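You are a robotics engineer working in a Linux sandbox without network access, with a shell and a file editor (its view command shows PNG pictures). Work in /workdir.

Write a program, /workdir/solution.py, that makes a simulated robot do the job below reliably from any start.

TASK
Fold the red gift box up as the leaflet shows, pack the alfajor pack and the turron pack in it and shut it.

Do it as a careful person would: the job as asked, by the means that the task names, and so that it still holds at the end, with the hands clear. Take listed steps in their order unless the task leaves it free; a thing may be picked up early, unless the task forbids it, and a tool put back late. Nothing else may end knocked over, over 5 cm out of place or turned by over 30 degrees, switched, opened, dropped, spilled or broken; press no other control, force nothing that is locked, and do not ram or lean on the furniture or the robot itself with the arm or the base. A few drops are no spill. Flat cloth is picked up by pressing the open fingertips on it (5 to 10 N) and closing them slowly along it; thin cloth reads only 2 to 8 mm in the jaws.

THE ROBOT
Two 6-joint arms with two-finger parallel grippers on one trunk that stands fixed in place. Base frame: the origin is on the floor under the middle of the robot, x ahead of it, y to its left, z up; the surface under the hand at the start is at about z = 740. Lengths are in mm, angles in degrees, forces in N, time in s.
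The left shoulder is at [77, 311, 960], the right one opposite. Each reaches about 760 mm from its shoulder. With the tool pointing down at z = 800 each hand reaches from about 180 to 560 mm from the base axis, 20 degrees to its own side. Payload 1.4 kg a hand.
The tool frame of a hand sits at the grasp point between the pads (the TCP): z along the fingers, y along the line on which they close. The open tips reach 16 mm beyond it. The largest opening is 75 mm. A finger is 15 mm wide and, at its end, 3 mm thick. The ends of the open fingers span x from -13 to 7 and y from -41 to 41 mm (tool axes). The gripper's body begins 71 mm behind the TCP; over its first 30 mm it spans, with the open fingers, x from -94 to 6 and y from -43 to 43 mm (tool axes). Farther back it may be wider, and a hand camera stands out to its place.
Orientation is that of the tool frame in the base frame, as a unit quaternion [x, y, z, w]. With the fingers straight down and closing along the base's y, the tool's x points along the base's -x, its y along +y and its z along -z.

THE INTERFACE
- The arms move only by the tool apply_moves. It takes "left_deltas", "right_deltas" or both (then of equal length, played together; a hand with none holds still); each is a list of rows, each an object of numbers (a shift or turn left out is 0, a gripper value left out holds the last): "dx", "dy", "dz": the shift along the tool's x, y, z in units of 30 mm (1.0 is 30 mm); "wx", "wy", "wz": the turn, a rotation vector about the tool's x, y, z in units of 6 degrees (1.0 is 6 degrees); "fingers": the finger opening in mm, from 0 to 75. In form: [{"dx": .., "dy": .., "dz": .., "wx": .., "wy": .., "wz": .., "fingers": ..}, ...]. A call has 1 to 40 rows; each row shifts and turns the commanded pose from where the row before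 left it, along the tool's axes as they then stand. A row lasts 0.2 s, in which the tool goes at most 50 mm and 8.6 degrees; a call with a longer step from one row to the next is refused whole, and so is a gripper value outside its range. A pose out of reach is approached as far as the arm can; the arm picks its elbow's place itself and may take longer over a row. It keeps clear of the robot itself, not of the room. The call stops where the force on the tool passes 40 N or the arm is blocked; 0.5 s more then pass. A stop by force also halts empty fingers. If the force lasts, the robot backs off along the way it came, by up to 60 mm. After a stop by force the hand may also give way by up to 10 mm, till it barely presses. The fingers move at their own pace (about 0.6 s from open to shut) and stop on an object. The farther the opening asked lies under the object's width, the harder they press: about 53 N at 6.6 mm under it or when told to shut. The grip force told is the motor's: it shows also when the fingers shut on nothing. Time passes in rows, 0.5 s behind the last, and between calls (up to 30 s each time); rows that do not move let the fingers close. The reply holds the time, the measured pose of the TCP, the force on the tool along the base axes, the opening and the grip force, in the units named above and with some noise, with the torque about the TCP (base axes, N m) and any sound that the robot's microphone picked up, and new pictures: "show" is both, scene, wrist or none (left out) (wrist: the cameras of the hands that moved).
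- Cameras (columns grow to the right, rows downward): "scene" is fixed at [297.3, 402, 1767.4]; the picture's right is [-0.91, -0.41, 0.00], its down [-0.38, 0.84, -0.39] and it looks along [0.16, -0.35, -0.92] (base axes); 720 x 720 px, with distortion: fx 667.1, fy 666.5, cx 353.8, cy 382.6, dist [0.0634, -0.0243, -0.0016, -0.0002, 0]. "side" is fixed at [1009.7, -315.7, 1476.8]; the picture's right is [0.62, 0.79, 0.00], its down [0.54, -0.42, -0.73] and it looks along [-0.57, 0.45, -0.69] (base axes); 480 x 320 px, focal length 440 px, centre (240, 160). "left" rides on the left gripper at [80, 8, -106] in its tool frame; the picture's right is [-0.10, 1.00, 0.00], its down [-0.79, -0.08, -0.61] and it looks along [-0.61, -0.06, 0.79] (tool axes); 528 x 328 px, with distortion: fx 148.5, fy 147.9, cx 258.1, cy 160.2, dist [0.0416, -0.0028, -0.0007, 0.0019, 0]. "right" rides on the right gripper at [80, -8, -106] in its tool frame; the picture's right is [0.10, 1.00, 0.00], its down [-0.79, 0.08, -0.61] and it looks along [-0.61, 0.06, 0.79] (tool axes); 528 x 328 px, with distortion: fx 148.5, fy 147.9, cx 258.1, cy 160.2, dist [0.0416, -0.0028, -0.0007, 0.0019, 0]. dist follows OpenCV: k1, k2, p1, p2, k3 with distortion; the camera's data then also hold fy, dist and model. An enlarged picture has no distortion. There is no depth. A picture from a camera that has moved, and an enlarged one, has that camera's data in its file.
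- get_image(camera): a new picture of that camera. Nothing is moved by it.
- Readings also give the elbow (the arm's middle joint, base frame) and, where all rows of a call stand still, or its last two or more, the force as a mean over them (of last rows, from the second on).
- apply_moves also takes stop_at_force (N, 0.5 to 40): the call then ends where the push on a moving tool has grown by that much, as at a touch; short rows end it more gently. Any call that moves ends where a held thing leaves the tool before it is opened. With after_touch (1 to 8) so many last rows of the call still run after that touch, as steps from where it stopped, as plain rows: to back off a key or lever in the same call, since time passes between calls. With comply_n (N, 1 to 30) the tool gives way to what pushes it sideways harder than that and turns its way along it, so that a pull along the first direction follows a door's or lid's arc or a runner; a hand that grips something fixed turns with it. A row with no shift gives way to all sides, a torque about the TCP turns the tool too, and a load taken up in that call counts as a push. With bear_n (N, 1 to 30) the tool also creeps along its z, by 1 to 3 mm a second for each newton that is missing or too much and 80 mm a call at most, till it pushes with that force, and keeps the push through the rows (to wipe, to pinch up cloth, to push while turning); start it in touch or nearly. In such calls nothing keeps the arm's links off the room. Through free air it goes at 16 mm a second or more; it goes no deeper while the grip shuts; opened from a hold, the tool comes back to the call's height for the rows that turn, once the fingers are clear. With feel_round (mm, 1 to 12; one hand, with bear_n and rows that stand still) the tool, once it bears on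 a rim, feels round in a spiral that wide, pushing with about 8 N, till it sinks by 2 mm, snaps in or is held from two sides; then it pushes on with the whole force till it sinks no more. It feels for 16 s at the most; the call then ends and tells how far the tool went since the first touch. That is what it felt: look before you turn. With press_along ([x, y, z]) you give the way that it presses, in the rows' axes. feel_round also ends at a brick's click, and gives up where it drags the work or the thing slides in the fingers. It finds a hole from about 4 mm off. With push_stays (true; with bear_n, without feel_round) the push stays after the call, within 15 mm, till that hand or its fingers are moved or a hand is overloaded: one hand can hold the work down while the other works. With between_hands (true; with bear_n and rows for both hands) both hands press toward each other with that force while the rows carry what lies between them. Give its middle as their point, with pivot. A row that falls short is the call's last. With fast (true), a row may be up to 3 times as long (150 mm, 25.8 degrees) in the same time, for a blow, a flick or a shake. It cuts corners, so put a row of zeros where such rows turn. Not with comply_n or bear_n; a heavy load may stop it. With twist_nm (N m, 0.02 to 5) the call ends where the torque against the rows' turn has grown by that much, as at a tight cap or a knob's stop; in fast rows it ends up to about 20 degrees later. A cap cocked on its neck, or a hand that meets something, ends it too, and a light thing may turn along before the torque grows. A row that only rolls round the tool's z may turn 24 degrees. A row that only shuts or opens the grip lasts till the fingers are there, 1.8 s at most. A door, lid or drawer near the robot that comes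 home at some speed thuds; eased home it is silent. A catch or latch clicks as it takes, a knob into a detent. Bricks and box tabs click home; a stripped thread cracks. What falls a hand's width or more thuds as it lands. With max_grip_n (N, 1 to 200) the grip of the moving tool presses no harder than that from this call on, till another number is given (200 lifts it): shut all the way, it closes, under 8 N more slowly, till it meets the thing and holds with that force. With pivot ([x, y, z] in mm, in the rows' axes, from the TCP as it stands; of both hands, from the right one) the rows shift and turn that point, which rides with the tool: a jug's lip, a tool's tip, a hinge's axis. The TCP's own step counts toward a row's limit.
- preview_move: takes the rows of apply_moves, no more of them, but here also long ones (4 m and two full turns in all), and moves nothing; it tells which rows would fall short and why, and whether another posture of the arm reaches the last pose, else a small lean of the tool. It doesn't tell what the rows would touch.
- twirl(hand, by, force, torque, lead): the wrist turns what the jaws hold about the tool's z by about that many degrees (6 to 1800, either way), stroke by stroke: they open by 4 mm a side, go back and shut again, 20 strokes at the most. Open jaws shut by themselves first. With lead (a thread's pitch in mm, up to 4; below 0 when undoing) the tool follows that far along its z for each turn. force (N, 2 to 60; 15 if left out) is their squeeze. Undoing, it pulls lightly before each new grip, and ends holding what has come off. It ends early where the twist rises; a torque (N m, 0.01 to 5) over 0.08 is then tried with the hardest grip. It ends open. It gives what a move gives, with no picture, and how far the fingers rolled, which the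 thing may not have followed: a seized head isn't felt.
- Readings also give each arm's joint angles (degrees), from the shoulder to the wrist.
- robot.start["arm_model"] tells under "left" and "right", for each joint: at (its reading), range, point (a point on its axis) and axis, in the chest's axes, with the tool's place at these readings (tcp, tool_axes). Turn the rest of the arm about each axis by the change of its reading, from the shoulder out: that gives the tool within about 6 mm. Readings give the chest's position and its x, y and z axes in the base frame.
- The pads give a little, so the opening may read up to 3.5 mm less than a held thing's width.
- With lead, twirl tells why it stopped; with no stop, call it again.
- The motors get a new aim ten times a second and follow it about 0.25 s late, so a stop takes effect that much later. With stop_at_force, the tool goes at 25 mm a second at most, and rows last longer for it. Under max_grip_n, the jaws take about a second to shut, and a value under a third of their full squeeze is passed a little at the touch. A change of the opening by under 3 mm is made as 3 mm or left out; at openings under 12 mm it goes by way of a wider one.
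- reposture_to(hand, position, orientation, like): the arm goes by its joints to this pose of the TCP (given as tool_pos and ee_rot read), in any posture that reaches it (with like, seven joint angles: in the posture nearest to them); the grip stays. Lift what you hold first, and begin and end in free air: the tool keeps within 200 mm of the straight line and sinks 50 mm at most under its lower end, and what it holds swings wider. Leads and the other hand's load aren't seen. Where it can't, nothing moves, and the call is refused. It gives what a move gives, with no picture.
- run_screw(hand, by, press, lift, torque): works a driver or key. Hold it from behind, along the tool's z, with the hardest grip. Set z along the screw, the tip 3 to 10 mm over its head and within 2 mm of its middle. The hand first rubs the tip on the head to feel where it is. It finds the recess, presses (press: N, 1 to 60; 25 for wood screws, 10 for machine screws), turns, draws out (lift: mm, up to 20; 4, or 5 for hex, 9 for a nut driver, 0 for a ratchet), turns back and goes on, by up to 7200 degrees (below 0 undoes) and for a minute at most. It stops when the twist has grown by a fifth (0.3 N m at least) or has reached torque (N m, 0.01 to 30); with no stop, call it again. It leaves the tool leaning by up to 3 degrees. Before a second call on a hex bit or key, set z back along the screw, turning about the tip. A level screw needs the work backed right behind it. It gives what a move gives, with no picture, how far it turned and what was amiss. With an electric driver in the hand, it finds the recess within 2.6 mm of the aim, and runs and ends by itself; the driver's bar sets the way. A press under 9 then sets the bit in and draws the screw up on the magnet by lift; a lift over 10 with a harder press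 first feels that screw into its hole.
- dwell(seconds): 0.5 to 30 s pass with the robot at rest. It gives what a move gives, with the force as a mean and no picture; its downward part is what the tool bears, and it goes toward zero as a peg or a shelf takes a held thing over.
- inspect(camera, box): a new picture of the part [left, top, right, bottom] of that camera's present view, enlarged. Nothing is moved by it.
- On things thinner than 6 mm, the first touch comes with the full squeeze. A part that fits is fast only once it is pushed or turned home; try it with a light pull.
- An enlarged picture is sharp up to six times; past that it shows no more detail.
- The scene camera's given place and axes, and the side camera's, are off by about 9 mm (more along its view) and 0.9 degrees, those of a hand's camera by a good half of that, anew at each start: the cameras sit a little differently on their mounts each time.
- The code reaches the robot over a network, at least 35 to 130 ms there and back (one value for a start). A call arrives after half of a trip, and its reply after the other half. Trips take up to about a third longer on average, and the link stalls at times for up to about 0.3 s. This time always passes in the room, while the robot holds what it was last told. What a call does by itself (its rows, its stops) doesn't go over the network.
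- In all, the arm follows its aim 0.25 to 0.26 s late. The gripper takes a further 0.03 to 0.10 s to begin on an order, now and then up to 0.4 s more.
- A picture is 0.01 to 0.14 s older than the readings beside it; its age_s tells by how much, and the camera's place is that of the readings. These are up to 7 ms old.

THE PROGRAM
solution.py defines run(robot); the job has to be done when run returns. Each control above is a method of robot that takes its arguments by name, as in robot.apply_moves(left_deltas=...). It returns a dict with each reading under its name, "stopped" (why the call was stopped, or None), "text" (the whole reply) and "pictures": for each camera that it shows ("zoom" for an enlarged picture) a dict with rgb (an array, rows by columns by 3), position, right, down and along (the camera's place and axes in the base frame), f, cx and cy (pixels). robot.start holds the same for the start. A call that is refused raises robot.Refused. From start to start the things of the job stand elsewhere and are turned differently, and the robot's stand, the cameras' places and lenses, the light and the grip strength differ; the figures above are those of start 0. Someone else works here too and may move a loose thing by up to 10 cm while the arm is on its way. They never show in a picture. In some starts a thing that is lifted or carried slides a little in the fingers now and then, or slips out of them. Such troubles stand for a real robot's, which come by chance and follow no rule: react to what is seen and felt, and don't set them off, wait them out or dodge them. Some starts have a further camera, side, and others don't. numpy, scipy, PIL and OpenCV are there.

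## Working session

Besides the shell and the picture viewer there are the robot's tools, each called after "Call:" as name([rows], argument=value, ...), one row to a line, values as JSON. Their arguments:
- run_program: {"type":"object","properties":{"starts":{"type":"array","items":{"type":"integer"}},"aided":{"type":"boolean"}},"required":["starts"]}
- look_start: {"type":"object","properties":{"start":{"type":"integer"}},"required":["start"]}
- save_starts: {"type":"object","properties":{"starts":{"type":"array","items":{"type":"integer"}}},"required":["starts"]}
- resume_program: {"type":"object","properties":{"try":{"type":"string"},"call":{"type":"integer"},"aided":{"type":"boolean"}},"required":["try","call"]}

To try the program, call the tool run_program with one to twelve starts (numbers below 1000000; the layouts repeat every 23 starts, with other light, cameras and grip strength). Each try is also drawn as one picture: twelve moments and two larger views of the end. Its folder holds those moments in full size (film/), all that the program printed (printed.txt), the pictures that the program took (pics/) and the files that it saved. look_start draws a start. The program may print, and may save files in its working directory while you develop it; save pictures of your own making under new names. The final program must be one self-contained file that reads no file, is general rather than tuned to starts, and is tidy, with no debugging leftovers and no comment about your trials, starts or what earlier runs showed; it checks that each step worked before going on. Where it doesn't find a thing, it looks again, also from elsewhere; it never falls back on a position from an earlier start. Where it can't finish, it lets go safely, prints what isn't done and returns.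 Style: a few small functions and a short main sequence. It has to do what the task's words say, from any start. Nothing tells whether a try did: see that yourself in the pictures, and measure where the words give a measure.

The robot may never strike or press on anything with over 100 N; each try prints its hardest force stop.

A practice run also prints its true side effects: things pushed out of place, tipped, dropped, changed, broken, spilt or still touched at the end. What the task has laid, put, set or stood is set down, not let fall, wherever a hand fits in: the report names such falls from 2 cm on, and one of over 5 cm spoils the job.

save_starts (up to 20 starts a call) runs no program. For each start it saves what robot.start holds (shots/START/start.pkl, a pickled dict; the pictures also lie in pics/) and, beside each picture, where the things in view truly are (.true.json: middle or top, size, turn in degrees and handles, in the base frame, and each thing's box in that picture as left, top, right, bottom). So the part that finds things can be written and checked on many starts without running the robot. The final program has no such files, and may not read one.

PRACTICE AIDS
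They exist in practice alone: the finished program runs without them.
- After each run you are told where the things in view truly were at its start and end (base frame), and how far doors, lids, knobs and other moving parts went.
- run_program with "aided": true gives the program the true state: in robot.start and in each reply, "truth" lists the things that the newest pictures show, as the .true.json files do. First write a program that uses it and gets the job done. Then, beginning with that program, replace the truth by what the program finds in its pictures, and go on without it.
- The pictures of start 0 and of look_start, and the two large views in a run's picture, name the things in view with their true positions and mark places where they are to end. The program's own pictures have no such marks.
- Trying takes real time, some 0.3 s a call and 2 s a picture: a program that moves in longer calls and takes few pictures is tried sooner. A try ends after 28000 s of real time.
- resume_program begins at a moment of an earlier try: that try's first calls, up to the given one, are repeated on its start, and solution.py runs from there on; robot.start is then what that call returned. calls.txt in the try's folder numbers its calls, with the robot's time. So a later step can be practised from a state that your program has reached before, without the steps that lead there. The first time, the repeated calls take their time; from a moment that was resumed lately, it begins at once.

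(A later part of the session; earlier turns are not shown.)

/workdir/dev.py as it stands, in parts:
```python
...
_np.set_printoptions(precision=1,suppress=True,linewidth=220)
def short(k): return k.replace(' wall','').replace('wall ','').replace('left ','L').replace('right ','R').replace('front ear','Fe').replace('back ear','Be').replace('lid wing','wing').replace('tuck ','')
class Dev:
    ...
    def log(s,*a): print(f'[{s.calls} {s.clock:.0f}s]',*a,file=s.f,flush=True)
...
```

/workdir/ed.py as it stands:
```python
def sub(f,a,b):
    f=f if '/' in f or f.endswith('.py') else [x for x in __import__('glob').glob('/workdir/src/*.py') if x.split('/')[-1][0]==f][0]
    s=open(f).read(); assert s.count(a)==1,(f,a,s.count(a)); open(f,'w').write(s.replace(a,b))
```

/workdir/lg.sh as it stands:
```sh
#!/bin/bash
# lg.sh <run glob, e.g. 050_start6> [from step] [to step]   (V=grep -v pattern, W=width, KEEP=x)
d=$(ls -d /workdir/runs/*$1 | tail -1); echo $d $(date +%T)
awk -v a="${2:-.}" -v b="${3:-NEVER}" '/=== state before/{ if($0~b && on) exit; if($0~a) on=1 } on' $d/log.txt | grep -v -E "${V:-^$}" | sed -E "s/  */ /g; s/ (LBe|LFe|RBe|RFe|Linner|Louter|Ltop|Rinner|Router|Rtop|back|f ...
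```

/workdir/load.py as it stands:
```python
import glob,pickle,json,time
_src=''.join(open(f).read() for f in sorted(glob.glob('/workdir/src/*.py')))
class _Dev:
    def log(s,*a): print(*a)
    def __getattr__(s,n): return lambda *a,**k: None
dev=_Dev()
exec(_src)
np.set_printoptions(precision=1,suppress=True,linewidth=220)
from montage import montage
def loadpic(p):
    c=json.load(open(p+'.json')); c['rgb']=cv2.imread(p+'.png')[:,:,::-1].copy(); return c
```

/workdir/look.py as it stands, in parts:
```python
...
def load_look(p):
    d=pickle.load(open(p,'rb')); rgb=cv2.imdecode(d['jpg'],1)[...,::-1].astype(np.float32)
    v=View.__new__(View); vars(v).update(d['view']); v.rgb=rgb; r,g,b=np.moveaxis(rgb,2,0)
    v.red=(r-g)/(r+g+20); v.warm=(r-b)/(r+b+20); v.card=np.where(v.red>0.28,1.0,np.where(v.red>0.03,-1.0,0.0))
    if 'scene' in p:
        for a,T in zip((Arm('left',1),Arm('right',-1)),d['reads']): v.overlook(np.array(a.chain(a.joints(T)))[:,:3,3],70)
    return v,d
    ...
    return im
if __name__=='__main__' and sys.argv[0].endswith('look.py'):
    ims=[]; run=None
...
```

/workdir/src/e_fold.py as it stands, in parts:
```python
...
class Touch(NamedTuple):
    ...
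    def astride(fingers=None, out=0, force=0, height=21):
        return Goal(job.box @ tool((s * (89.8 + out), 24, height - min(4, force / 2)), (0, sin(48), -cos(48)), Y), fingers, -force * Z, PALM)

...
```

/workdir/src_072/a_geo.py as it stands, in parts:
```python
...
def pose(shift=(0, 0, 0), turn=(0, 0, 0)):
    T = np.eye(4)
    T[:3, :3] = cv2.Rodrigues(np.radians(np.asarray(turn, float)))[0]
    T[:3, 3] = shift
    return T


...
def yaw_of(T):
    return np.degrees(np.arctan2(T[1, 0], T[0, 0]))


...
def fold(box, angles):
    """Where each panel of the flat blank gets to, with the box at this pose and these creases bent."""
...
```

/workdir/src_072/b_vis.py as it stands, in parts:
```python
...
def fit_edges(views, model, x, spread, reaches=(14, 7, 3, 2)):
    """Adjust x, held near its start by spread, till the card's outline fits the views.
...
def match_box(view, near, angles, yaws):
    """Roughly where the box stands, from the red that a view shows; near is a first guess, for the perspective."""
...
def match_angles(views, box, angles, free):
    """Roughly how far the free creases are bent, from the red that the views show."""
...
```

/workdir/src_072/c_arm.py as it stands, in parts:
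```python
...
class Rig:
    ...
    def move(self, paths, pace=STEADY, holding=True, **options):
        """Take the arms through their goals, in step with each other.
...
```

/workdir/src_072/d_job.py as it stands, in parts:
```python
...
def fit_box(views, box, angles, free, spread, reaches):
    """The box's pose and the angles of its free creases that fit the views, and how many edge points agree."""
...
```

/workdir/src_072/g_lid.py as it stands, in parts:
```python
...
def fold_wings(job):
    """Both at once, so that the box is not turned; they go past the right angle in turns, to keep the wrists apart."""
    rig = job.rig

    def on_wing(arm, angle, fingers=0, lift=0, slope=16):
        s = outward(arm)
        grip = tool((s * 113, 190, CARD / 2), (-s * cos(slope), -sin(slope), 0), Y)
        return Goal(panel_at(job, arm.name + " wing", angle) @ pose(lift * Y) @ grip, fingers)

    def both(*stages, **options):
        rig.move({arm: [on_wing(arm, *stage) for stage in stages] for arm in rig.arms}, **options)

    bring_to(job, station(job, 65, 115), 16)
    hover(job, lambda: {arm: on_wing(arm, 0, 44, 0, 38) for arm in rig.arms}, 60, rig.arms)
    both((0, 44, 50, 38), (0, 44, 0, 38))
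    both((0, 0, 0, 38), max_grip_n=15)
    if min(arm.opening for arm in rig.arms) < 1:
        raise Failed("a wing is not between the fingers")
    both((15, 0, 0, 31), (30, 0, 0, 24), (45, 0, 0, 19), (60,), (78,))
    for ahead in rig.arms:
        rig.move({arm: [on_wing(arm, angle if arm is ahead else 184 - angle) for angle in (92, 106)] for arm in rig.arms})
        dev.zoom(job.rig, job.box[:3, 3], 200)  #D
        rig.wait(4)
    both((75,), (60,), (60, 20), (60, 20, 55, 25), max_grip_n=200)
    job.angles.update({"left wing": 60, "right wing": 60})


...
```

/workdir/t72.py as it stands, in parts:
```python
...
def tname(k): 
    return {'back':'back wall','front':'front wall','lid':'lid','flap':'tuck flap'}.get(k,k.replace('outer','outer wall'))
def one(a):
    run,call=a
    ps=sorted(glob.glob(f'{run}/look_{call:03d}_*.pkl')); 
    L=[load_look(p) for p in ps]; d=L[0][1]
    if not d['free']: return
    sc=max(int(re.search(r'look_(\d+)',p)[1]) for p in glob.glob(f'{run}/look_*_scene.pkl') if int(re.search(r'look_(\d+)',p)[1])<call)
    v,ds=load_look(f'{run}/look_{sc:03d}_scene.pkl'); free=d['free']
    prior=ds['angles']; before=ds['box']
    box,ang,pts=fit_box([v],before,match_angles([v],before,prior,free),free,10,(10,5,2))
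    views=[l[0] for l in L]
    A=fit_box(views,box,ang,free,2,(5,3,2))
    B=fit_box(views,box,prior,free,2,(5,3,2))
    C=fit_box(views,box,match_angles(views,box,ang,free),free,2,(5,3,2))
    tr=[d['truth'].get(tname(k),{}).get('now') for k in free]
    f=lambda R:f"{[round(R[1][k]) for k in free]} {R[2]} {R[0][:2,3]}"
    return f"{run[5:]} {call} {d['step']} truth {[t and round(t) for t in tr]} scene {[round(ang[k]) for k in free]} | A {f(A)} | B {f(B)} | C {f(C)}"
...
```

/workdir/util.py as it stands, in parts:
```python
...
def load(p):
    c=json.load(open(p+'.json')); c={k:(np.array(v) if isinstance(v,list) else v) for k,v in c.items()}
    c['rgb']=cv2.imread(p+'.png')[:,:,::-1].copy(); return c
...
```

```bash
cd /workdir && python3 - <<'E'
import re,numpy as np,collections
S=collections.defaultdict(list)
for l in open('/tmp/t72.txt'):
    m=re.match(r'(\S+) (\d+) (\S+) truth (\[.*?\]) scene (\[.*?\]) \| A (\[.*?\]) (\d+) .*B (\[.*?\]) (\d+) .*C (\[.*?\]) (\d+)',l)
    t,s,a,b,c=(eval(m[i]) for i in(4,5,6,8,10))
    if None in t: print('none',l[:150]); continue
    t=np.array(t)
    S[m[3]].append([abs(np.array(x)-t).max() for x in(s,a,b,c)])
    if max(S[m[3]][-1][1:])>6: print(l[:220])
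for k,v in S.items(): print(k,len(v),np.mean(v,0).round(1),np.max(v,0))
E
```

```text
072_start121 201 fold_left_ears truth [68, 78, 76] scene [67, 82, 77] | A [68, 86, 79] 149 [437.4 126.1] | B [68, 84, 80] 149 [437.5 126.1] | C [68, 86, 79] 148 [437.4 126.1]

072_start121 222 fold_right_ears truth [66, 76, 74] scene [65, 76, 77] | A [65, 70, 80] 154 [440.4 129.6] | B [65, 70, 81] 158 [440.4 129.6] | C [65, 70, 88] 160 [440.4 129.7]

072_start121 362 pack_turron truth [0] scene [0] | A [1] 96 [445.7  70.5] | B [1] 96 [445.7  70.5] | C [72] 63 [443.9  71.4]

072_start122 154 fold_right_ears truth [66, 77, 74] scene [66, 75, 78] | A [66, 83, 81] 182 [438.9 128.2] | B [66, 84, 81] 181 [438.9 128.2] | C [66, 84, 84] 182 [438.9 128.1]

072_start122 262 pack_alfajor truth [0] scene [0] | A [-1] 51 [437.6  81.4] | B [-1] 51 [437.6  81.4] | C [123] 38 [437.2  80.7]

072_start122 279 pack_turron truth [0] scene [0] | A [1] 49 [440.3  82.7] | B [1] 51 [440.3  82.6] | C [67] 43 [441.4  82.3]

072_start123 138 fold_left_ears truth [68, 80, 76] scene [68, 82, 78] | A [67, 72, 81] 195 [436.1 127.2] | B [71, 72, 80] 131 [435.9 129.1] | C [67, 72, 83] 195 [436.1 127.2]

072_start123 159 fold_right_ears truth [66, 76, 73] scene [65, 72, 76] | A [65, 75, 79] 156 [436.9 130.1] | B [65, 75, 81] 161 [436.9 131.1] | C [66, 74, 100] 167 [437.1 132. ]

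072_start123 228 close_left_side truth [29] scene [14] | A [19] 155 [439.9  66.5] | B [29] 198 [439.7  66.6] | C [29] 192 [439.7  66.7]

072_start124 180 fold_left_ears truth [67, 79, 76] scene [66, 78, 79] | A [67, 80, 82] 133 [434.3 156.6] | B [67, 79, 80] 133 [434.5 156.6] | C [67, 82, 83] 131 [434.4 156.5]

072_start124 201 fold_right_ears truth [66, 75, 72] scene [64, 78, 74] | A [65, 72, 78] 176 [435.9 158.9] | B [65, 71, 81] 178 [435.8 159. ] | C [65, 71, 79] 176 [435.9 158.9]

072_start124 305 pack_turron truth [0] scene [-1] | A [-1] 68 [445.5  68.9] | B [-1] 68 [445.5  68.9] | C [68] 53 [446.4  68.3]

072_start124 315 fold_flap truth [0] scene [-1] | A [-2] 12 [443.4  65.6] | B [-2] 12 [443.4  65.6] | C [68] 0 [443.4  65.6]

072_start125 140 fold_left_ears truth [69, 78, 76] scene [68, 81, 75] | A [69, 85, 78] 177 [436.8 198. ] | B [69, 81, 80] 179 [436.7 198.1] | C [69, 83, 79] 177 [436.8 198. ]

072_start125 161 fold_right_ears truth [67, 75, 74] scene [66, 78, 80] | A [67, 83, 84] 171 [436.9 200.6] | B [67, 83, 81] 167 [436.9 200.5] | C [67, 83, 93] 172 [436.9 200.5]

072_start125 260 pack_alfajor truth [0.0] scene [0] | A [-1] 61 [439.  66.] | B [-1] 61 [439.   66.1] | C [68] 52 [438.9  66.2]

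072_start125 287 pack_turron truth [0.0] scene [1] | A [-1] 64 [437.3  66.3] | B [-1] 63 [437.3  66.3] | C [69] 63 [438.  66.]

072_start126 187 fold_left_ears truth [68, 79, 77] scene [67, 80, 78] | A [68, 82, 86] 195 [422.7 132.1] | B [68, 82, 84] 194 [422.6 132.1] | C [68, 82, 88] 195 [422.7 132.1]

072_start126 227 close_right_side truth [74, 27] scene [54, 24] | A [53, 28] 83 [426.8 137.5] | B [74, 29] 151 [427.3 135.4] | C [74, 29] 140 [427.  134.8]

072_start126 326 pack_alfajor truth [0] scene [-1] | A [-2] 53 [426.3  68.5] | B [-2] 52 [426.3  68.5] | C [128] 32 [424.2  66.1]

072_start134 160 fold_left_ears truth [66, 79, 76] scene [65, 77, 77] | A [66, 86, 80] 151 [435.3 127.7] | B [66, 87, 80] 159 [435.4 127.7] | C [66, 86, 79] 150 [435.3 127.7]

072_start134 181 fold_right_ears truth [65, 77, 73] scene [64, 76, 75] | A [65, 80, 78] 163 [435.4 129.8] | B [65, 80, 80] 164 [435.4 129.8] | C [65, 80, 79] 164 [435.4 129.8]

072_start134 280 pack_alfajor truth [0] scene [-1] | A [-2] 68 [438.6  65.8] | B [-2] 67 [438.6  65.8] | C [71] 55 [438.5  65.6]

072_start134 297 pack_turron truth [0] scene [-1] | A [1] 71 [438.7  64.6] | B [2] 95 [440.3  63.9] | C [63] 64 [438.9  64.6]

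072_start134 307 fold_flap truth [0] scene [-1] | A [-1] 18 [439.9  63.6] | B [-1] 18 [439.9  63.6] | C [68] 0 [440.1  63.6]

072_start140 167 fold_left_ears truth [79] scene [80] | A [79] 105 [424.3 131. ] | B [79] 105 [424.4 131. ] | C [87] 98 [426.6 134.6]

072_start140 213 fold_right_ears truth [66, 77, 76] scene [65, 79, 78] | A [66, 90, 82] 161 [441.4 193.4] | B [66, 89, 81] 160 [441.4 193.4] | C [66, 93, 84] 161 [441.4 193.4]

072_start141 172 fold_left_ears truth [67, 80, 77] scene [66, 79, 80] | A [67, 88, 83] 193 [434.7 252.4] | B [67, 88, 80] 190 [434.7 252.4] | C [67, 91, 83] 194 [434.7 252.4]

072_start141 193 fold_right_ears truth [66, 77, 75] scene [65, 79, 77] | A [66, 90, 81] 159 [436.6 257.5] | B [66, 89, 81] 159 [436.6 257.5] | C [66, 93, 85] 161 [436.6 257.5]

072_start141 311 pack_alfajor truth [0] scene [0] | A [2] 72 [445.6 130.8] | B [2] 70 [445.5 130.8] | C [72] 56 [445.5 130.8]

072_start141 328 pack_turron truth [0] scene [-1] | A [0] 45 [449.3 135.2] | B [0] 46 [449.3 135.2] | C [62] 32 [448.  134.2]

072_start141 338 fold_flap truth [0] scene [-1] | A [-2] 59 [447.7 133.1] | B [-2] 59 [447.8 133.1] | C [64] 0 [449.1 133.5]

072_start142 158 fold_left_ears truth [68, 79, 75] scene [67, 83, 77] | A [68, 74, 79] 194 [436.7 210.7] | B [68, 73, 79] 194 [436.7 210.7] | C [68, 74, 83] 195 [436.7 210.7]

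072_start142 179 fold_right_ears truth [66, 78, 75] scene [65, 75, 76] | A [65, 69, 80] 147 [437.3 213.4] | B [65, 69, 81] 149 [437.3 213.3] | C [65, 69, 80] 148 [437.3 213.3]

072_start142 293 pack_alfajor truth [0] scene [0] | A [-1] 106 [443.2  82.3] | B [-1] 107 [443.2  82.3] | C [80] 43 [443.2  82.4]

072_start142 310 pack_turron truth [0] scene [0] | A [0] 112 [443.9  82.7] | B [0] 111 [443.9  82.7] | C [80] 77 [444.   83.1]

072_start143 174 fold_left_ears truth [67, 78, 77] scene [66, 79, 79] | A [67, 88, 82] 145 [436.  141.9] | B [67, 85, 79] 145 [435.9 142. ] | C [67, 89, 83] 147 [436.  141.9]

072_start143 195 fold_right_ears truth [65, 78, 76] scene [64, 79, 78] | A [65, 78, 82] 137 [437.5 147.4] | B [65, 77, 80] 135 [437.5 147. ] | C [65, 77, 40] 136 [437.6 147. ]

072_start143 337 pack_alfajor truth [-0.0] scene [-1] | A [-1] 80 [444.5  63.3] | B [-1] 78 [444.5  63.3] | C [126] 66 [444.1  62.4]

072_start143 354 pack_turron truth [-0.0] scene [-1] | A [1] 100 [452.8  63.1] | B [1] 97 [452.8  63.1] | C [68] 71 [452.2  63.4]

072_start143 374 fold_flap truth [0] scene [1] | A [2] 4 [447.5  65.3] | B [2] 4 [447.5  65.3] | C [64] 0 [447.2  65.3]

072_start158 239 fold_left_ears truth [68, 76, 76] scene [67, 79, 79] | A [68, 82, 84] 109 [435.9 133.1] | B [68, 80, 81] 110 [435.8 133.1] | C [68, 83, 84] 108 [435.9 133.1]

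072_start158 260 fold_right_ears truth [65, 76, 75] scene [64, 76, 74] | A [65, 80, 78] 163 [436.3 134.1] | B [65, 80, 81] 163 [436.3 134.1] | C [65, 81, 85] 163 [436.3 134.1]

072_start158 359 pack_alfajor truth [0.0] scene [0] | A [0] 42 [437.7  68.2] | B [0] 42 [437.7  68.2] | C [120] 37 [437.6  67.8]

072_start158 376 pack_turron truth [0.0] scene [0] | A [-1] 51 [437.4  69.4] | B [-1] 51 [437.4  69.4] | C [69] 44 [438.1  69.1]

fold_left_ears 36 [1.3 2.9 2.5 3.3] [ 4 10  8 11]
fold_right_ears 24 [1.9 4.  4.2 7.6] [ 6 13 12 36]
close_right_side 24 [1.6 1.8 1.  1. ] [20 21  3  3]
close_left_side 12 [4.6 2.4 1.2 1.2] [15 10  2  2]
pack_alfajor 11 [ 0.4  1.3  1.3 72. ] [  1.   3.   3. 128.]
pack_turron 10 [ 0.5  0.8  0.9 61.9] [ 1.  1.  2. 80.]
fold_flap 11 [ 0.7  1.1  1.1 24.5] [ 1.  2.  2. 68.]
fold_wings 15 [1.3 0.7 0.5 0.6] [3 2 2 2]
lead_wings_in 10 [1.2 1.1 0.8 0.9] [2 2 2 2]
```

```bash
cd /workdir && export OMP_NUM_THREADS=1 && cat > t73.py <<'E'
exec(open('look.py').read().split("if __name__")[0])
import re,collections
from multiprocessing import Pool
def tname(k): 
    return {'back':'back wall','front':'front wall','lid':'lid','flap':'tuck flap'}.get(k,k.replace('outer','outer wall'))
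def one(p):
    d=pickle.load(open(p,'rb'))
    if not d['free']: return
    v,d=load_look(p); free=d['free']; prior=d['angles']; before=d['box']
    A=fit_box([v],before,match_angles([v],before,prior,free),free,10,(10,5,2))
    B=fit_box([v],before,prior,free,10,(10,5,2))
    tr=[d['truth'].get(tname(k),{}).get('now') for k in free]
    return p[5:],d['step'],tr,[prior.get(k,0) for k in free],[A[1][k] for k in free],A[2],[B[1][k] for k in free],B[2],np.linalg.norm((A[0]-B[0])[:2,3])
with Pool(3) as P: R=[r for r in P.map(one,sorted(glob.glob('runs/072*/look_*scene.pkl'))) if r]
pickle.dump(R,open('/tmp/t73.pkl','wb'))
for p,st,t,pr,a,na,b,nb,dd in R:
    if None in t: continue
    if max(abs(np.array(t)-a).max(),abs(np.array(t)-b).max())>7 or dd>2: print(p,st,np.round(t),'prior',np.round(pr),'A',np.round(a),na,'B',np.round(b),nb,round(dd,1))
print(len(R))
E
time python3 t73.py
```

```text
072_start123/look_226_scene.pkl close_left_side [29.] prior [29] A [14.] 153 B [16.] 151 0.2
072_start125/look_139_scene.pkl fold_left_ears [69. 78. 76.] prior [77. 77. 77.] A [68. 81. 75.] 224 B [80. 79. 77.] 130 0.8
072_start126/look_143_scene.pkl raise_back_wall [78.] prior [80] A [78.] 156 B [81.] 104 3.7
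072_start126/look_226_scene.pkl close_right_side [74. 27.] prior [78. 29.] A [54. 24.] 84 B [73. 28.] 145 1.8
072_start134/look_254_scene.pkl close_left_side [26.] prior [29] A [35.] 156 B [35.] 156 0.0
072_start142/look_258_scene.pkl close_left_side [28.] prior [29] A [38.] 134 B [38.] 130 0.1
297
real	0m58.794s
user	1m49.023s
sys	0m1.704s
```

```bash
cd /workdir && python3 - <<'E'
import glob,re,collections
C=collections.Counter(); ex={}
for d in sorted(glob.glob('runs/05[3689]_*')+glob.glob('runs/072*')):
    try: L=open(d+'/log.txt').read().split('\n')
    except: continue
    st=''
    for l in L:
        m=re.search(r'state before (\S+)',l)
        if m: st=m[1]
        if ('!!' in l and 'click' not in l and 'forced' not in l.lower()) or 'FAILED' in l:
            k=re.sub(r'[-\d.]+','#',l.split('] ',1)[1])[:110]
            C[st,k]+=1; ex.setdefault((st,k),[]).append(d[5:].replace('start',''))
for (st,k),n in sorted(C.items()): print(st,n,k,ex[st,k][-4:])
E
```

```text
close_left_side 4 !! stopped in row # (left hand): the force on the tool passed its limit at # N (the readings are from after th ['053_3', '053_4', '053_4', '059_120']
close_left_side 2 !! stopped in row # (left hand): the held thing left the tool; the commanded pose is now the measured one ['056_3', '072_121']
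close_left_side 4 FAILED close_left_side a move was cut short: stopped in row # (left hand): the force on the tool passed its li ['053_3', '053_4', '053_4', '059_120']
close_left_side 8 FAILED close_left_side the left side wall does not stand off the table ['059_111', '059_111', '059_115', '072_123']
close_left_side 5 FAILED close_left_side the tabs did not click home ['058_98', '059_120', '059_120', '059_120']
close_right_side 1 !! stopped in row # (right hand): the force on the tool passed its limit at # N (the readings are from after t ['059_112']
close_right_side 17 !! stopped in row # (right hand): the held thing left the tool; the commanded pose is now the measured one ['072_126', '072_142', '072_142', '072_143']
close_right_side 1 FAILED close_right_side a move was cut short: stopped in row # (right hand): the force on the tool passed its  ['059_112']
close_right_side 1 FAILED close_right_side the box is not to be seen ['059_112']
close_right_side 2 FAILED close_right_side the left hand cannot reach [ # #  #] ['059_112', '059_112']
close_right_side 1 FAILED close_right_side the right side wall does not stand off the table ['059_115']
close_right_side 3 FAILED close_right_side the tabs did not click home ['053_4', '053_4', '058_97']
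fold_left_ears 4 FAILED fold_left_ears an ear is not folded in ['056_15', '056_15', '056_15', '058_92']
loosen_flap 3 !! stopped in row # (left hand): the held thing left the tool; the commanded pose is now the measured one ['058_104', '059_112', '072_141']
loosen_front 1 !! left hand out of reach, approached as far as the arm can: row # (row #: the arm would meet the robot's body ['058_102']
loosen_front 1 !! right hand out of reach, approached as far as the arm can: row # (row #: joint # at its end (# is at the sh ['058_102']
loosen_front 4 !! stopped in row # (left hand): the force on the tool passed its limit at # N (the readings are from after th ['053_11', '056_11', '056_15', '058_102']
loosen_front 2 !! stopped in row # (right hand): the force on the tool passed its limit at # N (the readings are from after t ['053_11', '056_1']
loosen_front 1 FAILED loosen_front a move was cut short: a pose was out of reach ['058_102']
loosen_front 4 FAILED loosen_front a move was cut short: stopped in row # (left hand): the force on the tool passed its limit ['053_11', '056_11', '056_15', '058_102']
loosen_front 2 FAILED loosen_front a move was cut short: stopped in row # (right hand): the force on the tool passed its limi ['053_11', '056_1']
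loosen_front 3 FAILED loosen_front the box is not to be seen ['053_1', '053_1', '053_1']
pack_alfajor 1 !! right hand out of reach, approached as far as the arm can: row # (row #: joint # at its end (# is at the sh ['053_11']
pack_alfajor 1 !! stopped in row # (left hand): the force on the tool passed its limit at # N (the readings are from after th ['053_11']
pack_alfajor 3 !! stopped in row # (right hand): the held thing left the tool; the commanded pose is now the measured one ['053_17', '056_2', '058_101']
pack_alfajor 1 FAILED pack_alfajor a move was cut short: stopped in row # (left hand): the force on the tool passed its limit ['053_11']
pack_alfajor 3 FAILED pack_alfajor a move was cut short: stopped in row # (right hand): the held thing left the tool; the com ['053_17', '056_2', '058_101']
pack_alfajor 2 FAILED pack_alfajor a move was cut short: stopped in row #: the held thing left the tool (FORCED) ['059_113', '059_115']
pack_alfajor 3 FAILED pack_alfajor the alfajor cannot be gripped ['059_113', '059_113', '059_113']
pack_alfajor 4 FAILED pack_alfajor the alfajor is no longer to be seen ['053_2', '053_2', '053_2', '053_3']
pack_alfajor 3 FAILED pack_alfajor the alfajor is not between the fingers ['053_3', '053_3', '058_97']
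pack_alfajor 2 FAILED pack_alfajor the alfajor is not to be seen ['058_101', '058_101']
pack_alfajor 1 FAILED pack_alfajor the box is not to be seen ['053_11']
pack_alfajor 1 FAILED pack_alfajor the right hand cannot reach [# # #] ['053_11']
pack_turron 2 !! stopped in row # (right hand): the held thing left the tool; the commanded pose is now the measured one ['056_13', '072_126']
pack_turron 2 FAILED pack_turron a move was cut short: stopped in row # (right hand): the held thing left the tool; the comm ['056_13', '072_126']
pack_turron 1 FAILED pack_turron a move was cut short: stopped in row #: the held thing left the tool (FORCED) ['059_118']
pack_turron 3 FAILED pack_turron the turron is no longer to be seen ['053_22', '053_22', '053_22']
raise_back_wall 1 FAILED raise_back_wall the back wall does not stand ['059_119']
raise_back_wall 3 FAILED raise_back_wall the flap is not between the fingers ['059_119', '059_119', '059_119']
shut_lid 3 FAILED shut_lid the flap is not folded under the lid ['053_17', '053_17', '053_21']
shut_lid 5 FAILED shut_lid the lid is not shut ['053_21', '053_21', '056_3', '058_107']
```

```bash
cd /workdir && V="^\S+ \S+ +truth|hand fit" ./lg.sh 072_start143 pack_alfajor pack_turron | cut -c1-170; V="scene fit|hand fit" ./lg.sh 072_start126 pack_turron | cut -c1-200
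```

```text
/workdir/runs/072_start143 06:49:27
[311 472s] === state before pack_alfajor call 311
[312 472s] scene fit [445.4 59.9] -86.2 [182, 188] {'lid': 1}
[313 472s] scene label alfajor 0.74 [392.4 -212.3 768. ] -72
[314 477s] R tip [387.2 -196.6 817.7] off [-1.4 4.3 -0.8] F [-0.7 0.2 -0.4] w 71.7 g 0
[315 477s] close label alfajor 0.77 [390.7 -212.5 772. ] -71 [0. 0.]
[315 477s] room 18.1 1 [0. 0.]
[316 479s] R tip [389.8 -208.9 758.8] off [-0.2 1.7 1.3] F [0.2 0. -0.2] w 71.7 g 0
[317 480s] R tip [389.4 -209.1 759.9] off [-0.7 1.5 0.5] F [0. -0.2 0.6] w 55.1 g 0
[318 482s] R tip [388.5 -209.4 822.7] off [-1.6 1.2 0.2] F [0.3 0.5 -0.9] w 71.7 g 0
[319 483s] R tip [386.9 -199.4 837.5] off [0.1 1.7 0. ] F [-0.8 -0.6 -0.1] w 71.7 g 0
[320 483s] close label alfajor 0.8 [390.8 -211.4 772. ] -71 [0. 0.]
[320 483s] room 17.9 1 [0. 0.]
[321 486s] R tip [388.4 -207.5 759.4] off [-1.8 2. 1.9] F [0.5 -0.6 0.3] w 71.7 g 0
[322 487s] R tip [388.8 -207.8 760.7] off [-1.4 1.6 0.7] F [0.3 0.3 0.5] w 53.7 g 0
[323 489s] R tip [389. -208.8 821.6] off [-1.2 0.7 -0.9] F [0.5 0.2 -1.8] w 71.7 g 0
[324 490s] R tip [387.2 -197.6 827.3] off [0.3 2.4 4.8] F [1.2 0.2 0.1] w 71.7 g 0
[325 490s] close label alfajor 0.77 [390.4 -211.5 772. ] -71 [0. 0.]
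[325 490s] room 17.9 1 [0. 0.]
[326 492s] R tip [389.2 -208.7 758.2] off [-0.5 1. 0.7] F [-1.2 0.2 -0.6] w 71.7 g 0
[327 493s] R tip [389.5 -208.9 759.1] off [-0.2 0.8 0.3] F [0.7 0.5 0.8] w 59.8 g 0
[328 494s] R tip [388. -210.6 822.3] off [-1.7 -1. -0.2] F [-0.1 -0.1 -0.4] w 71.7 g 0
[329 496s] R tip [387.4 -199.3 849.3] off [1. 0.9 1.8] F [0. 0.1 0.1] w 71.7 g 0
[330 496s] close label alfajor 0.81 [390.8 -211.4 772. ] -71 [0. 0.]
[330 496s] room 17.9 1 [0. 0.]
[331 498s] R tip [389.4 -209.6 757. ] off [-0.8 -0.1 -0.5] F [-0.4 0. 0.1] w 71.7 g 0
[332 500s] R tip [389.4 -209.8 756.6] off [-0.8 -0.3 -1.1] F [0.1 0.4 0. ] w 47.9 g 17
[333 501s] R tip [388.3 -209.7 795.3] off [-1.9 -0.2 -2.2] F [0. 0.5 -1.5] w 47.9 g 17
[334 501s] scene fit [445.4 59.8] -86.2 [181, 184] {'lid': 1}
[335 507s] R tip [434.1 88.1 830.4] off [-2.3 -2.2 -3.1] F [-1.2 -1.8 -0.9] w 47.9 g 16
[336 507s] scene fit [444.4 60.2] -84.4 [159, 156] {'lid': -1}
[338 509s] R tip [445.3 92.1 818.7] off [-2.7 -2.6 -2.8] F [0.8 0.1 -1.3] w 47.9 g 16
[339 511s] R tip [450.2 93.5 749.1] off [-2.8 -1.7 1.6] F [-1.8 -0.5 3.2] w 47.9 g 17
[340 514s] R tip [407.2 -110.9 847.7] off [-0. -0.4 -0.8] F [0.2 0.1 -1.9] w 54.7 g 0
[341 516s] R tip [229.8 -482.4 960.5] off [-0.7 0.5 0.5] F [0.6 -0.2 -0.6] w 54.7 g 0
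[342 516s] scene fit [450.3 61.5] -85.4 [209, 213] {'lid': -1}
[343 516s] packed 171 [13. 15.3 18.3]
/workdir/runs/072_start126 06:49:27
[332 533s] === state before pack_turron call 332
[333 533s] truth ([446.0, 73.0, 741.0], -85.0, 0) Linner=99 Ltop=80
[334 533s] truth ([446.0, 73.0, 741.0], -85.0, 0) Linner=99 Ltop=80
[334 533s] truth alfajor pack [448.0, 104.0, 753.0] 5.0 0
[334 533s] truth turron pack [342.0, -210.0, 758.0] 105.0 0
[334 533s] scene label turron 0.79 [323.6 -214.8 768. ] 104
[335 539s] R tip [325.6 -228.2 816.5] off [-0.9 -1.8 -2. ] F [-0.2 0.5 0.8] w 71.7 g 0
[336 539s] truth ([446.0, 73.0, 741.0], -85.0, 0) Linner=99 Ltop=80 Rinner=98 Rtop=81
[336 539s] close label turron 0.84 [323.6 -212.8 768. ] 104 [0. 0.]
[336 539s] room 16.7 0 [0. 0.]
[337 541s] R tip [324. -215.9 752.7] off [-0. -1.2 -0.8] F [0. 0.2 -0.6] w 71.7 g 0
[338 543s] R tip [325. -214.5 752.6] off [0.9 0.2 -0.9] F [0.6 -0.8 1.3] w 47.9 g 19
[339 545s] !! stopped in row 2 (right hand): the held thing left the tool; the commanded pose is now the measured one
[339 545s] R tip [324.2 -214.6 792.9] off [0.2 0. -0.6] F [0. 0.8 -0.7] w 37.0 g 0
[339 545s] FAILED pack_turron a move was cut short: stopped in row 2 (right hand): the held thing left the tool; the commanded pose is now the measured one
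```

```bash
cd /workdir && ./lg.sh 059_start119 loosen_flap | cut -c1-200 | head -50; diff <(sed -n '/^def raise_back_wall/,/^def raise_front/p' src_059/e_fold.py) <(sed -n '/^def raise_back_wall/,/^def raise_front/p' src/e_fold.py)
```

```text
/workdir/runs/059_start119 06:49:40
[66 96s] === state before loosen_flap call 66
[67 99s] L tip [384.6 384.9 772.5] off [0.7 0.9 0.4] F [-1.5 -0.3 -0.3] w 67.1
[68 99s] scene fit [407.5 113.1] 5.0 [125, 125] {}
[69 99s] hand fit [407.2 114.2] 4.6 122 {}
[70 101s] L tip [385. 386.6 741.7] off [-0.1 -0.1 -0.4] F [-0.6 -0.5 1.2] w 67.1
[71 102s] L tip [385.7 387.9 739.8] off [0.6 1.2 -2.2] F [0.3 0. 6.6] w 67.1
[72 103s] L tip [386.4 387.9 742.2] off [1.3 1.2 0.2] F [0.3 0.9 22.1] w 66.9
[73 104s] L tip [386.6 387.6 742. ] off [1.5 0.9 -0. ] F [1.1 1.3 25.5] w 67.1
[73 104s] drop [-2.1] [True, True, True]
[74 106s] L tip [385.9 381.9 745.8] off [0.2 1.8 -0.1] F [2.9 2.7 26.7] w 57.6
[75 110s] L tip [385.9 370. 767.3] off [-0.7 2.2 0.9] F [0.8 -2.8 28.5] w 54.8
[76 110s] truth ([403.0, 128.0, 742.0], 5.0, 0) flap=56
[76 110s] pinch 1 True
[77 112s] L tip [385.9 369.8 835.6] off [0. -0.2 -1.7] F [-0.1 0.8 -0.7] w 67.8
[77 112s] === state before raise_back_wall call 77
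[78 115s] R tip [408.3 88.7 797.2] off [-1. -0.7 2.2] F [0.3 0.5 0.3] w 0.0
[78 115s] L tip [385.2 407. 834.9] off [1.8 -0.5 -0.7] F [-0.8 -0.1 0.4] w 43.8
[79 115s] truth ([403.0, 129.0, 742.0], 5.0, 0) front=23 flap=24
[79 115s] scene fit [406.5 114.4] 5.1 [176, 177] {}
[80 117s] R tip [408.5 90.6 745.2] off [-0.2 1.1 0.2] F [-0.8 -0.4 0.5] w 0.0
[81 118s] R tip [409.2 90. 743.8] off [0.4 0.6 -1.2] F [0.4 0.4 6.6] w 0.0
[82 118s] R tip [409.1 89.9 744. ] off [0.4 0.4 -1. ] F [0. -1.3 11.5] w 0.0
[83 120s] R tip [408.7 89.5 744.7] off [-0.1 0. -0.3] F [0. -3. 14.8] w 0.0
[83 120s] drop [-5.7] [True, True, True]
[84 122s] L tip [382.3 375.9 761.4] off [-0.7 -2.4 -1.3] F [-0.6 0.5 0.1] w 2.2
[85 129s] L tip [401.8 133.5 950. ] off [-3.6 7.4 -0.8] F [1.4 3.6 -3.2] w 2.2
[86 129s] truth ([400.0, 134.0, 744.0], 7.0, 2) back=97 front=23 lid=7 flap=-13
[88 136s] L tip [388.9 318.4 954.8] off [0.5 0.2 -1.7] F [-0.6 -0.7 -0.7] w 40.0
[89 140s] L tip [395.8 234.7 778.5] off [-0.2 1.8 -2.1] F [0. 1.2 0.1] w 0.0
[90 143s] L tip [405.1 139.5 779.8] off [0.3 5.8 -2.1] F [-4. 8.3 8.4] w 0.0
[91 143s] truth ([402.0, 136.0, 741.0], 4.0, 0) back=140 front=23 LBe=-9 lid=-5 RBe=-9 flap=-2
[93 152s] L tip [387.6 322.6 849.6] off [-0.4 0.1 -2.3] F [0.3 -0.8 -0.9] w 0.0
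[94 152s] truth ([402.0, 136.0, 741.0], 4.0, 0) back=79 front=23 flap=-3
[94 152s] scene fit [405.7 119.8] 4.7 [151, 154] {'back': 56, 'lid': 33, 'flap': -1}
[95 155s] R tip [405.7 92.6 830. ] off [-1.9 0.7 -0.4] F [0.3 -0.6 -0.4] w 0.0
[95 155s] FAILED raise_back_wall the back wall does not stand
[96 157s] L tip [387.5 323.7 848.3] off [-0.3 0.9 -1.5] F [-0.6 0.9 -0.1] w 15.0
[96 157s] R tip [405.1 93.5 830.1] off [-0.5 0.7 -0.1] F [0. -0.1 0.5] w 15.0
[97 158s] L tip [359.8 357.7 887.6] off [-0.5 0.9 -2.6] F [-0.3 0.6 -0.9] w 15.0
[98 160s] L tip [36.3 550.4 958.6] off [-1.9 1.4 -1.4] F [-0.9 0.2 0.6] w 15.0
[99 161s] R tip [409.6 53. 870.4] off [-0.2 1.7 -1.9] F [-1. -1. -0.9] w 15.0
[100 164s] R tip [229.5 -483.1 962. ] off [-1. -0.3 2. ] F [0.3 0.2 0.9] w 15.0
[101 164s] scene fit [405.6 120. ] 4.7 [234, 234] {'back': 56}
[102 168s] R tip [416.5 98.6 796.3] off [8.9 3.5 1.3] F [0.7 0.3 -0.2] w 0.0
[102 168s] L tip [383.2 410.1 836.3] off [1.4 -3.1 0.7] F [0.4 0.1 0.2] w 44.0
[103 168s] truth ([402.0, 136.0, 741.0], 4.0, 0) back=79 front=23
[103 168s] scene fit [405.7 120.9] 4.3 [130, 130] {'back': 56}
[104 170s] R tip [407.6 95.9 746.1] off [0.1 -0.1 1.1] F [-0.4 0.6 0.6] w 0.0
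[105 171s] R tip [408.5 95.9 745.4] off [0.9 -0.1 0.4] F [0.3 -0.9 7. ] w 0.0
33c33
<     locate(job, free=["back", "lid", "flap"])
---
>     locate(job, [], job.loose)
```

```bash
cd /workdir && export OMP_NUM_THREADS=1 && cat ed.py && PYTHONPATH=. python3 - <<'E'
from ed import sub
sub('d','''def fit_box(views, box, angles, free, spread, reaches):
    """The box's pose and the angles of its free creases that fit the views, and how many edge points agree."""
    def state(x):
        return box @ pose((x[0], x[1], 0), x[2] * Z), {**angles, **dict(zip(free, x[3:]))}

    start = [0, 0, 0] + [angles.get(name, 0) for name in free]
    x, points = fit_edges(views, lambda x: fold(*state(x)), start, np.array([spread, spread, spread / 3] + [15] * len(free)), reaches)
    return *state(x), sum(points)
''','''def fit_box(views, box, angles, free, spread, reaches):
    """The box's pose and the angles of its free creases that fit the views, and how many edge points agree."""
    def state(x):
        return box @ pose((x[0], x[1], 0), x[2] * Z), {**angles, **dict(zip(free, x[3:]))}

    start = [0, 0, 0] + [angles.get(name, 0) for name in free]
    x, points = fit_edges(views, lambda x: fold(*state(x)), start, np.array([spread, spread, spread / 3] + [15] * len(free)), reaches)
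    return *state(x), sum(points)
''')
sub('d','''    guesses = (before, match_box(view, before, job.angles, yaw_of(before) + np.arange(-turn, turn + 1, 4)))
    fits = [fit_box([view], box, match_angles([view], box, job.angles, free), free, 10, (10, 5, 2)) for box in guesses]
    box, angles, points = fits[fits[1][2] > fits[0][2] + 25]
''','''    elsewhere = match_box(view, before, job.angles, yaw_of(before) + np.arange(-turn, turn + 1, 4))
    guesses = [(before, job.angles)] + [(box, match_angles([view], box, job.angles, free)) for box in (before, elsewhere)]
    fits = [fit_box([view], *guess, free, 10, (10, 5, 2)) for guess in guesses]
    box, angles, points = fits[np.argmax([fit[2] - doubt for fit, doubt in zip(fits, (0, 5, 30))])]
''')
sub('d','''        box, angles, more = fit_box(views, box, angles, free, 2, (5, 3, 2))
''','''        box, angles, more = max((fit_box(views, box, guess, free, 2, (5, 3, 2)) for guess in (angles, job.angles)), key=itemgetter(2))
''')
sub('f','''rig.move({arm: [astride(top, 0, max(high, 0))]}, max_grip_n=20)''','''rig.move({arm: [astride(top, opening, max(high, 0)) for opening in (fingers, 0)]}, max_grip_n=20)''')
E
cat > t74.py <<'E'
exec(open('look.py').read().split("if __name__")[0])
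import re,collections
from multiprocessing import Pool
def tname(k): 
    return {'back':'back wall','front':'front wall','lid':'lid','flap':'tuck flap'}.get(k,k.replace('outer','outer wall').replace('wing','lid wing'))
FREE={'fold_wings':['lid','flap'],'lead_wings_in':['lid','left wing','right wing'],'shut_lid':['left wing','right wing']}
def one(a):
    run,step=a
    ps=[p for p in sorted(glob.glob(f'{run}/look_*_scene.pkl')) if pickle.load(open(p,'rb'))['step']==step]
    if not ps: return
    p=ps[0]
    v,d=load_look(p); free=FREE[step]; prior=d['angles']; before=d['box']
    A=fit_box([v],before,match_angles([v],before,prior,free),free,10,(10,5,2))
    B=fit_box([v],before,prior,free,10,(10,5,2))
    low={**prior,**{k:prior[k]-45 for k in free if k!='lid'}}
    C=fit_box([v],before,match_angles([v],before,low,free),free,10,(10,5,2))
    tr=[d['truth'].get(tname(k),{}).get('now',np.nan) for k in free]
    f=lambda R:f"{[round(R[1][k]) for k in free]} {R[2]}"
    return f"{p[5:-10]} {step} truth {np.round(tr)} prior {f(B)} matched {f(A)} from low {f(C)}"
with Pool(3) as P: print('\n'.join(r for r in P.map(one,[(r,s) for s in FREE for r in sorted(glob.glob('runs/072*'))]) if r))
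E
python3 t74.py; python3 -c "
import pickle,glob
print(list(pickle.load(open(sorted(glob.glob('runs/072_start121/look*'))[-1],'rb'))['truth']))"
```

```text
def sub(f,a,b):
    f=f if '/' in f or f.endswith('.py') else [x for x in __import__('glob').glob('/workdir/src/*.py') if x.split('/')[-1][0]==f][0]
    s=open(f).read(); assert s.count(a)==1,(f,a,s.count(a)); open(f,'w').write(s.replace(a,b))
072_start121/look_379 fold_wings truth [ 1. 64.] prior [4, 63] 209 matched [4, 63] 210 from low [4, 63] 210
072_start122/look_296 fold_wings truth [ 1. 66.] prior [2, 71] 206 matched [2, 71] 205 from low [1, 16] 221
072_start124/look_322 fold_wings truth [ 1. 64.] prior [1, 72] 225 matched [1, 72] 224 from low [1, 72] 224
072_start125/look_304 fold_wings truth [ 1. 65.] prior [3, 60] 203 matched [3, 59] 202 from low [4, 21] 209
072_start134/look_314 fold_wings truth [ 1. 66.] prior [2, 72] 235 matched [2, 72] 235 from low [1, 17] 252
072_start140/look_359 fold_wings truth [ 1. 66.] prior [2, 74] 216 matched [2, 72] 215 from low [1, 11] 243
072_start141/look_345 fold_wings truth [ 1. 66.] prior [1, 73] 224 matched [1, 67] 221 from low [0, 16] 246
072_start142/look_327 fold_wings truth [ 1. 64.] prior [4, 69] 178 matched [4, 71] 163 from low [4, 71] 163
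072_start143/look_381 fold_wings truth [ 2. 67.] prior [1, 76] 216 matched [1, 76] 216 from low [0, 13] 237
072_start158/look_393 fold_wings truth [ 1. 65.] prior [3, 67] 247 matched [3, 66] 247 from low [3, 65] 246
072_start121/look_405 lead_wings_in truth [ 2. 61. 59.] prior [5, 74, 61] 216 matched [5, 75, 61] 222 from low [5, 42, 61] 201
072_start122/look_322 lead_wings_in truth [ 2. 60. 59.] prior [3, 59, 59] 237 matched [3, 59, 59] 236 from low [3, 59, 68] 235
072_start124/look_338 lead_wings_in truth [ 1. 62. 58.] prior [3, 65, 58] 249 matched [3, 65, 58] 249 from low [3, 50, 58] 229
072_start125/look_320 lead_wings_in truth [ 2. 61. 59.] prior [2, 66, 60] 172 matched [3, 63, 61] 173 from low [12, 50, 56] 154
072_start134/look_330 lead_wings_in truth [ 1. 60. 60.] prior [1, 60, 61] 226 matched [2, 59, 60] 230 from low [2, 59, 60] 229
072_start140/look_375 lead_wings_in truth [ 1. 62. 58.] prior [2, 66, 58] 226 matched [3, 66, 58] 229 from low [3, 49, 58] 220
072_start141/look_371 lead_wings_in truth [ 2. 62. 58.] prior [2, 72, 60] 224 matched [2, 72, 60] 218 from low [2, 55, 60] 213
072_start142/look_353 lead_wings_in truth [ 2. 61. 59.] prior [4, 58, 64] 197 matched [4, 58, 63] 199 from low [4, 25, 63] 164
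072_start143/look_407 lead_wings_in truth [ 1. 59. 59.] prior [2, 64, 59] 234 matched [2, 64, 59] 235 from low [2, 38, 59] 212
072_start158/look_409 lead_wings_in truth [ 1. 60. 60.] prior [3, 59, 59] 233 matched [3, 59, 59] 233 from low [21, 36, 28] 183
072_start121/look_415 shut_lid truth [87. 87.] prior [87, 80] 160 matched [88, 80] 161 from low [67, 66] 137
072_start122/look_332 shut_lid truth [87. 87.] prior [82, 87] 199 matched [81, 88] 199 from low [45, 59] 183
072_start124/look_348 shut_lid truth [87. 87.] prior [87, 77] 153 matched [88, 77] 153 from low [43, 77] 146
072_start125/look_330 shut_lid truth [87. 87.] prior [87, 78] 145 matched [88, 77] 148 from low [70, 68] 133
072_start134/look_340 shut_lid truth [87. 87.] prior [87, 80] 142 matched [88, 80] 143 from low [67, 44] 143
072_start140/look_385 shut_lid truth [87. 87.] prior [87, 80] 159 matched [88, 80] 159 from low [40, 80] 154
072_start141/look_381 shut_lid truth [87. 87.] prior [87, 82] 183 matched [88, 82] 183 from low [76, 82] 192
072_start142/look_363 shut_lid truth [87. 86.] prior [87, 86] 171 matched [88, 87] 171 from low [67, 76] 192
072_start143/look_417 shut_lid truth [87. 86.] prior [87, 79] 140 matched [88, 79] 140 from low [44, 79] 139
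072_start158/look_419 shut_lid truth [87. 87.] prior [82, 87] 196 matched [82, 75] 205 from low [82, 75] 205
['red gift box', 'alfajor pack', 'inside', 'turron pack', 'right front ear', 'front wall', 'right outer wall', 'right wall top', 'right inner wall', 'right back ear', 'left front ear', 'back wall', 'left outer wall', 'left wall top', 'left back ear', 'right lid wing', 'sweets board', 'left inner wall', 'lid', 'left lid wing', 'tuck flap']
```

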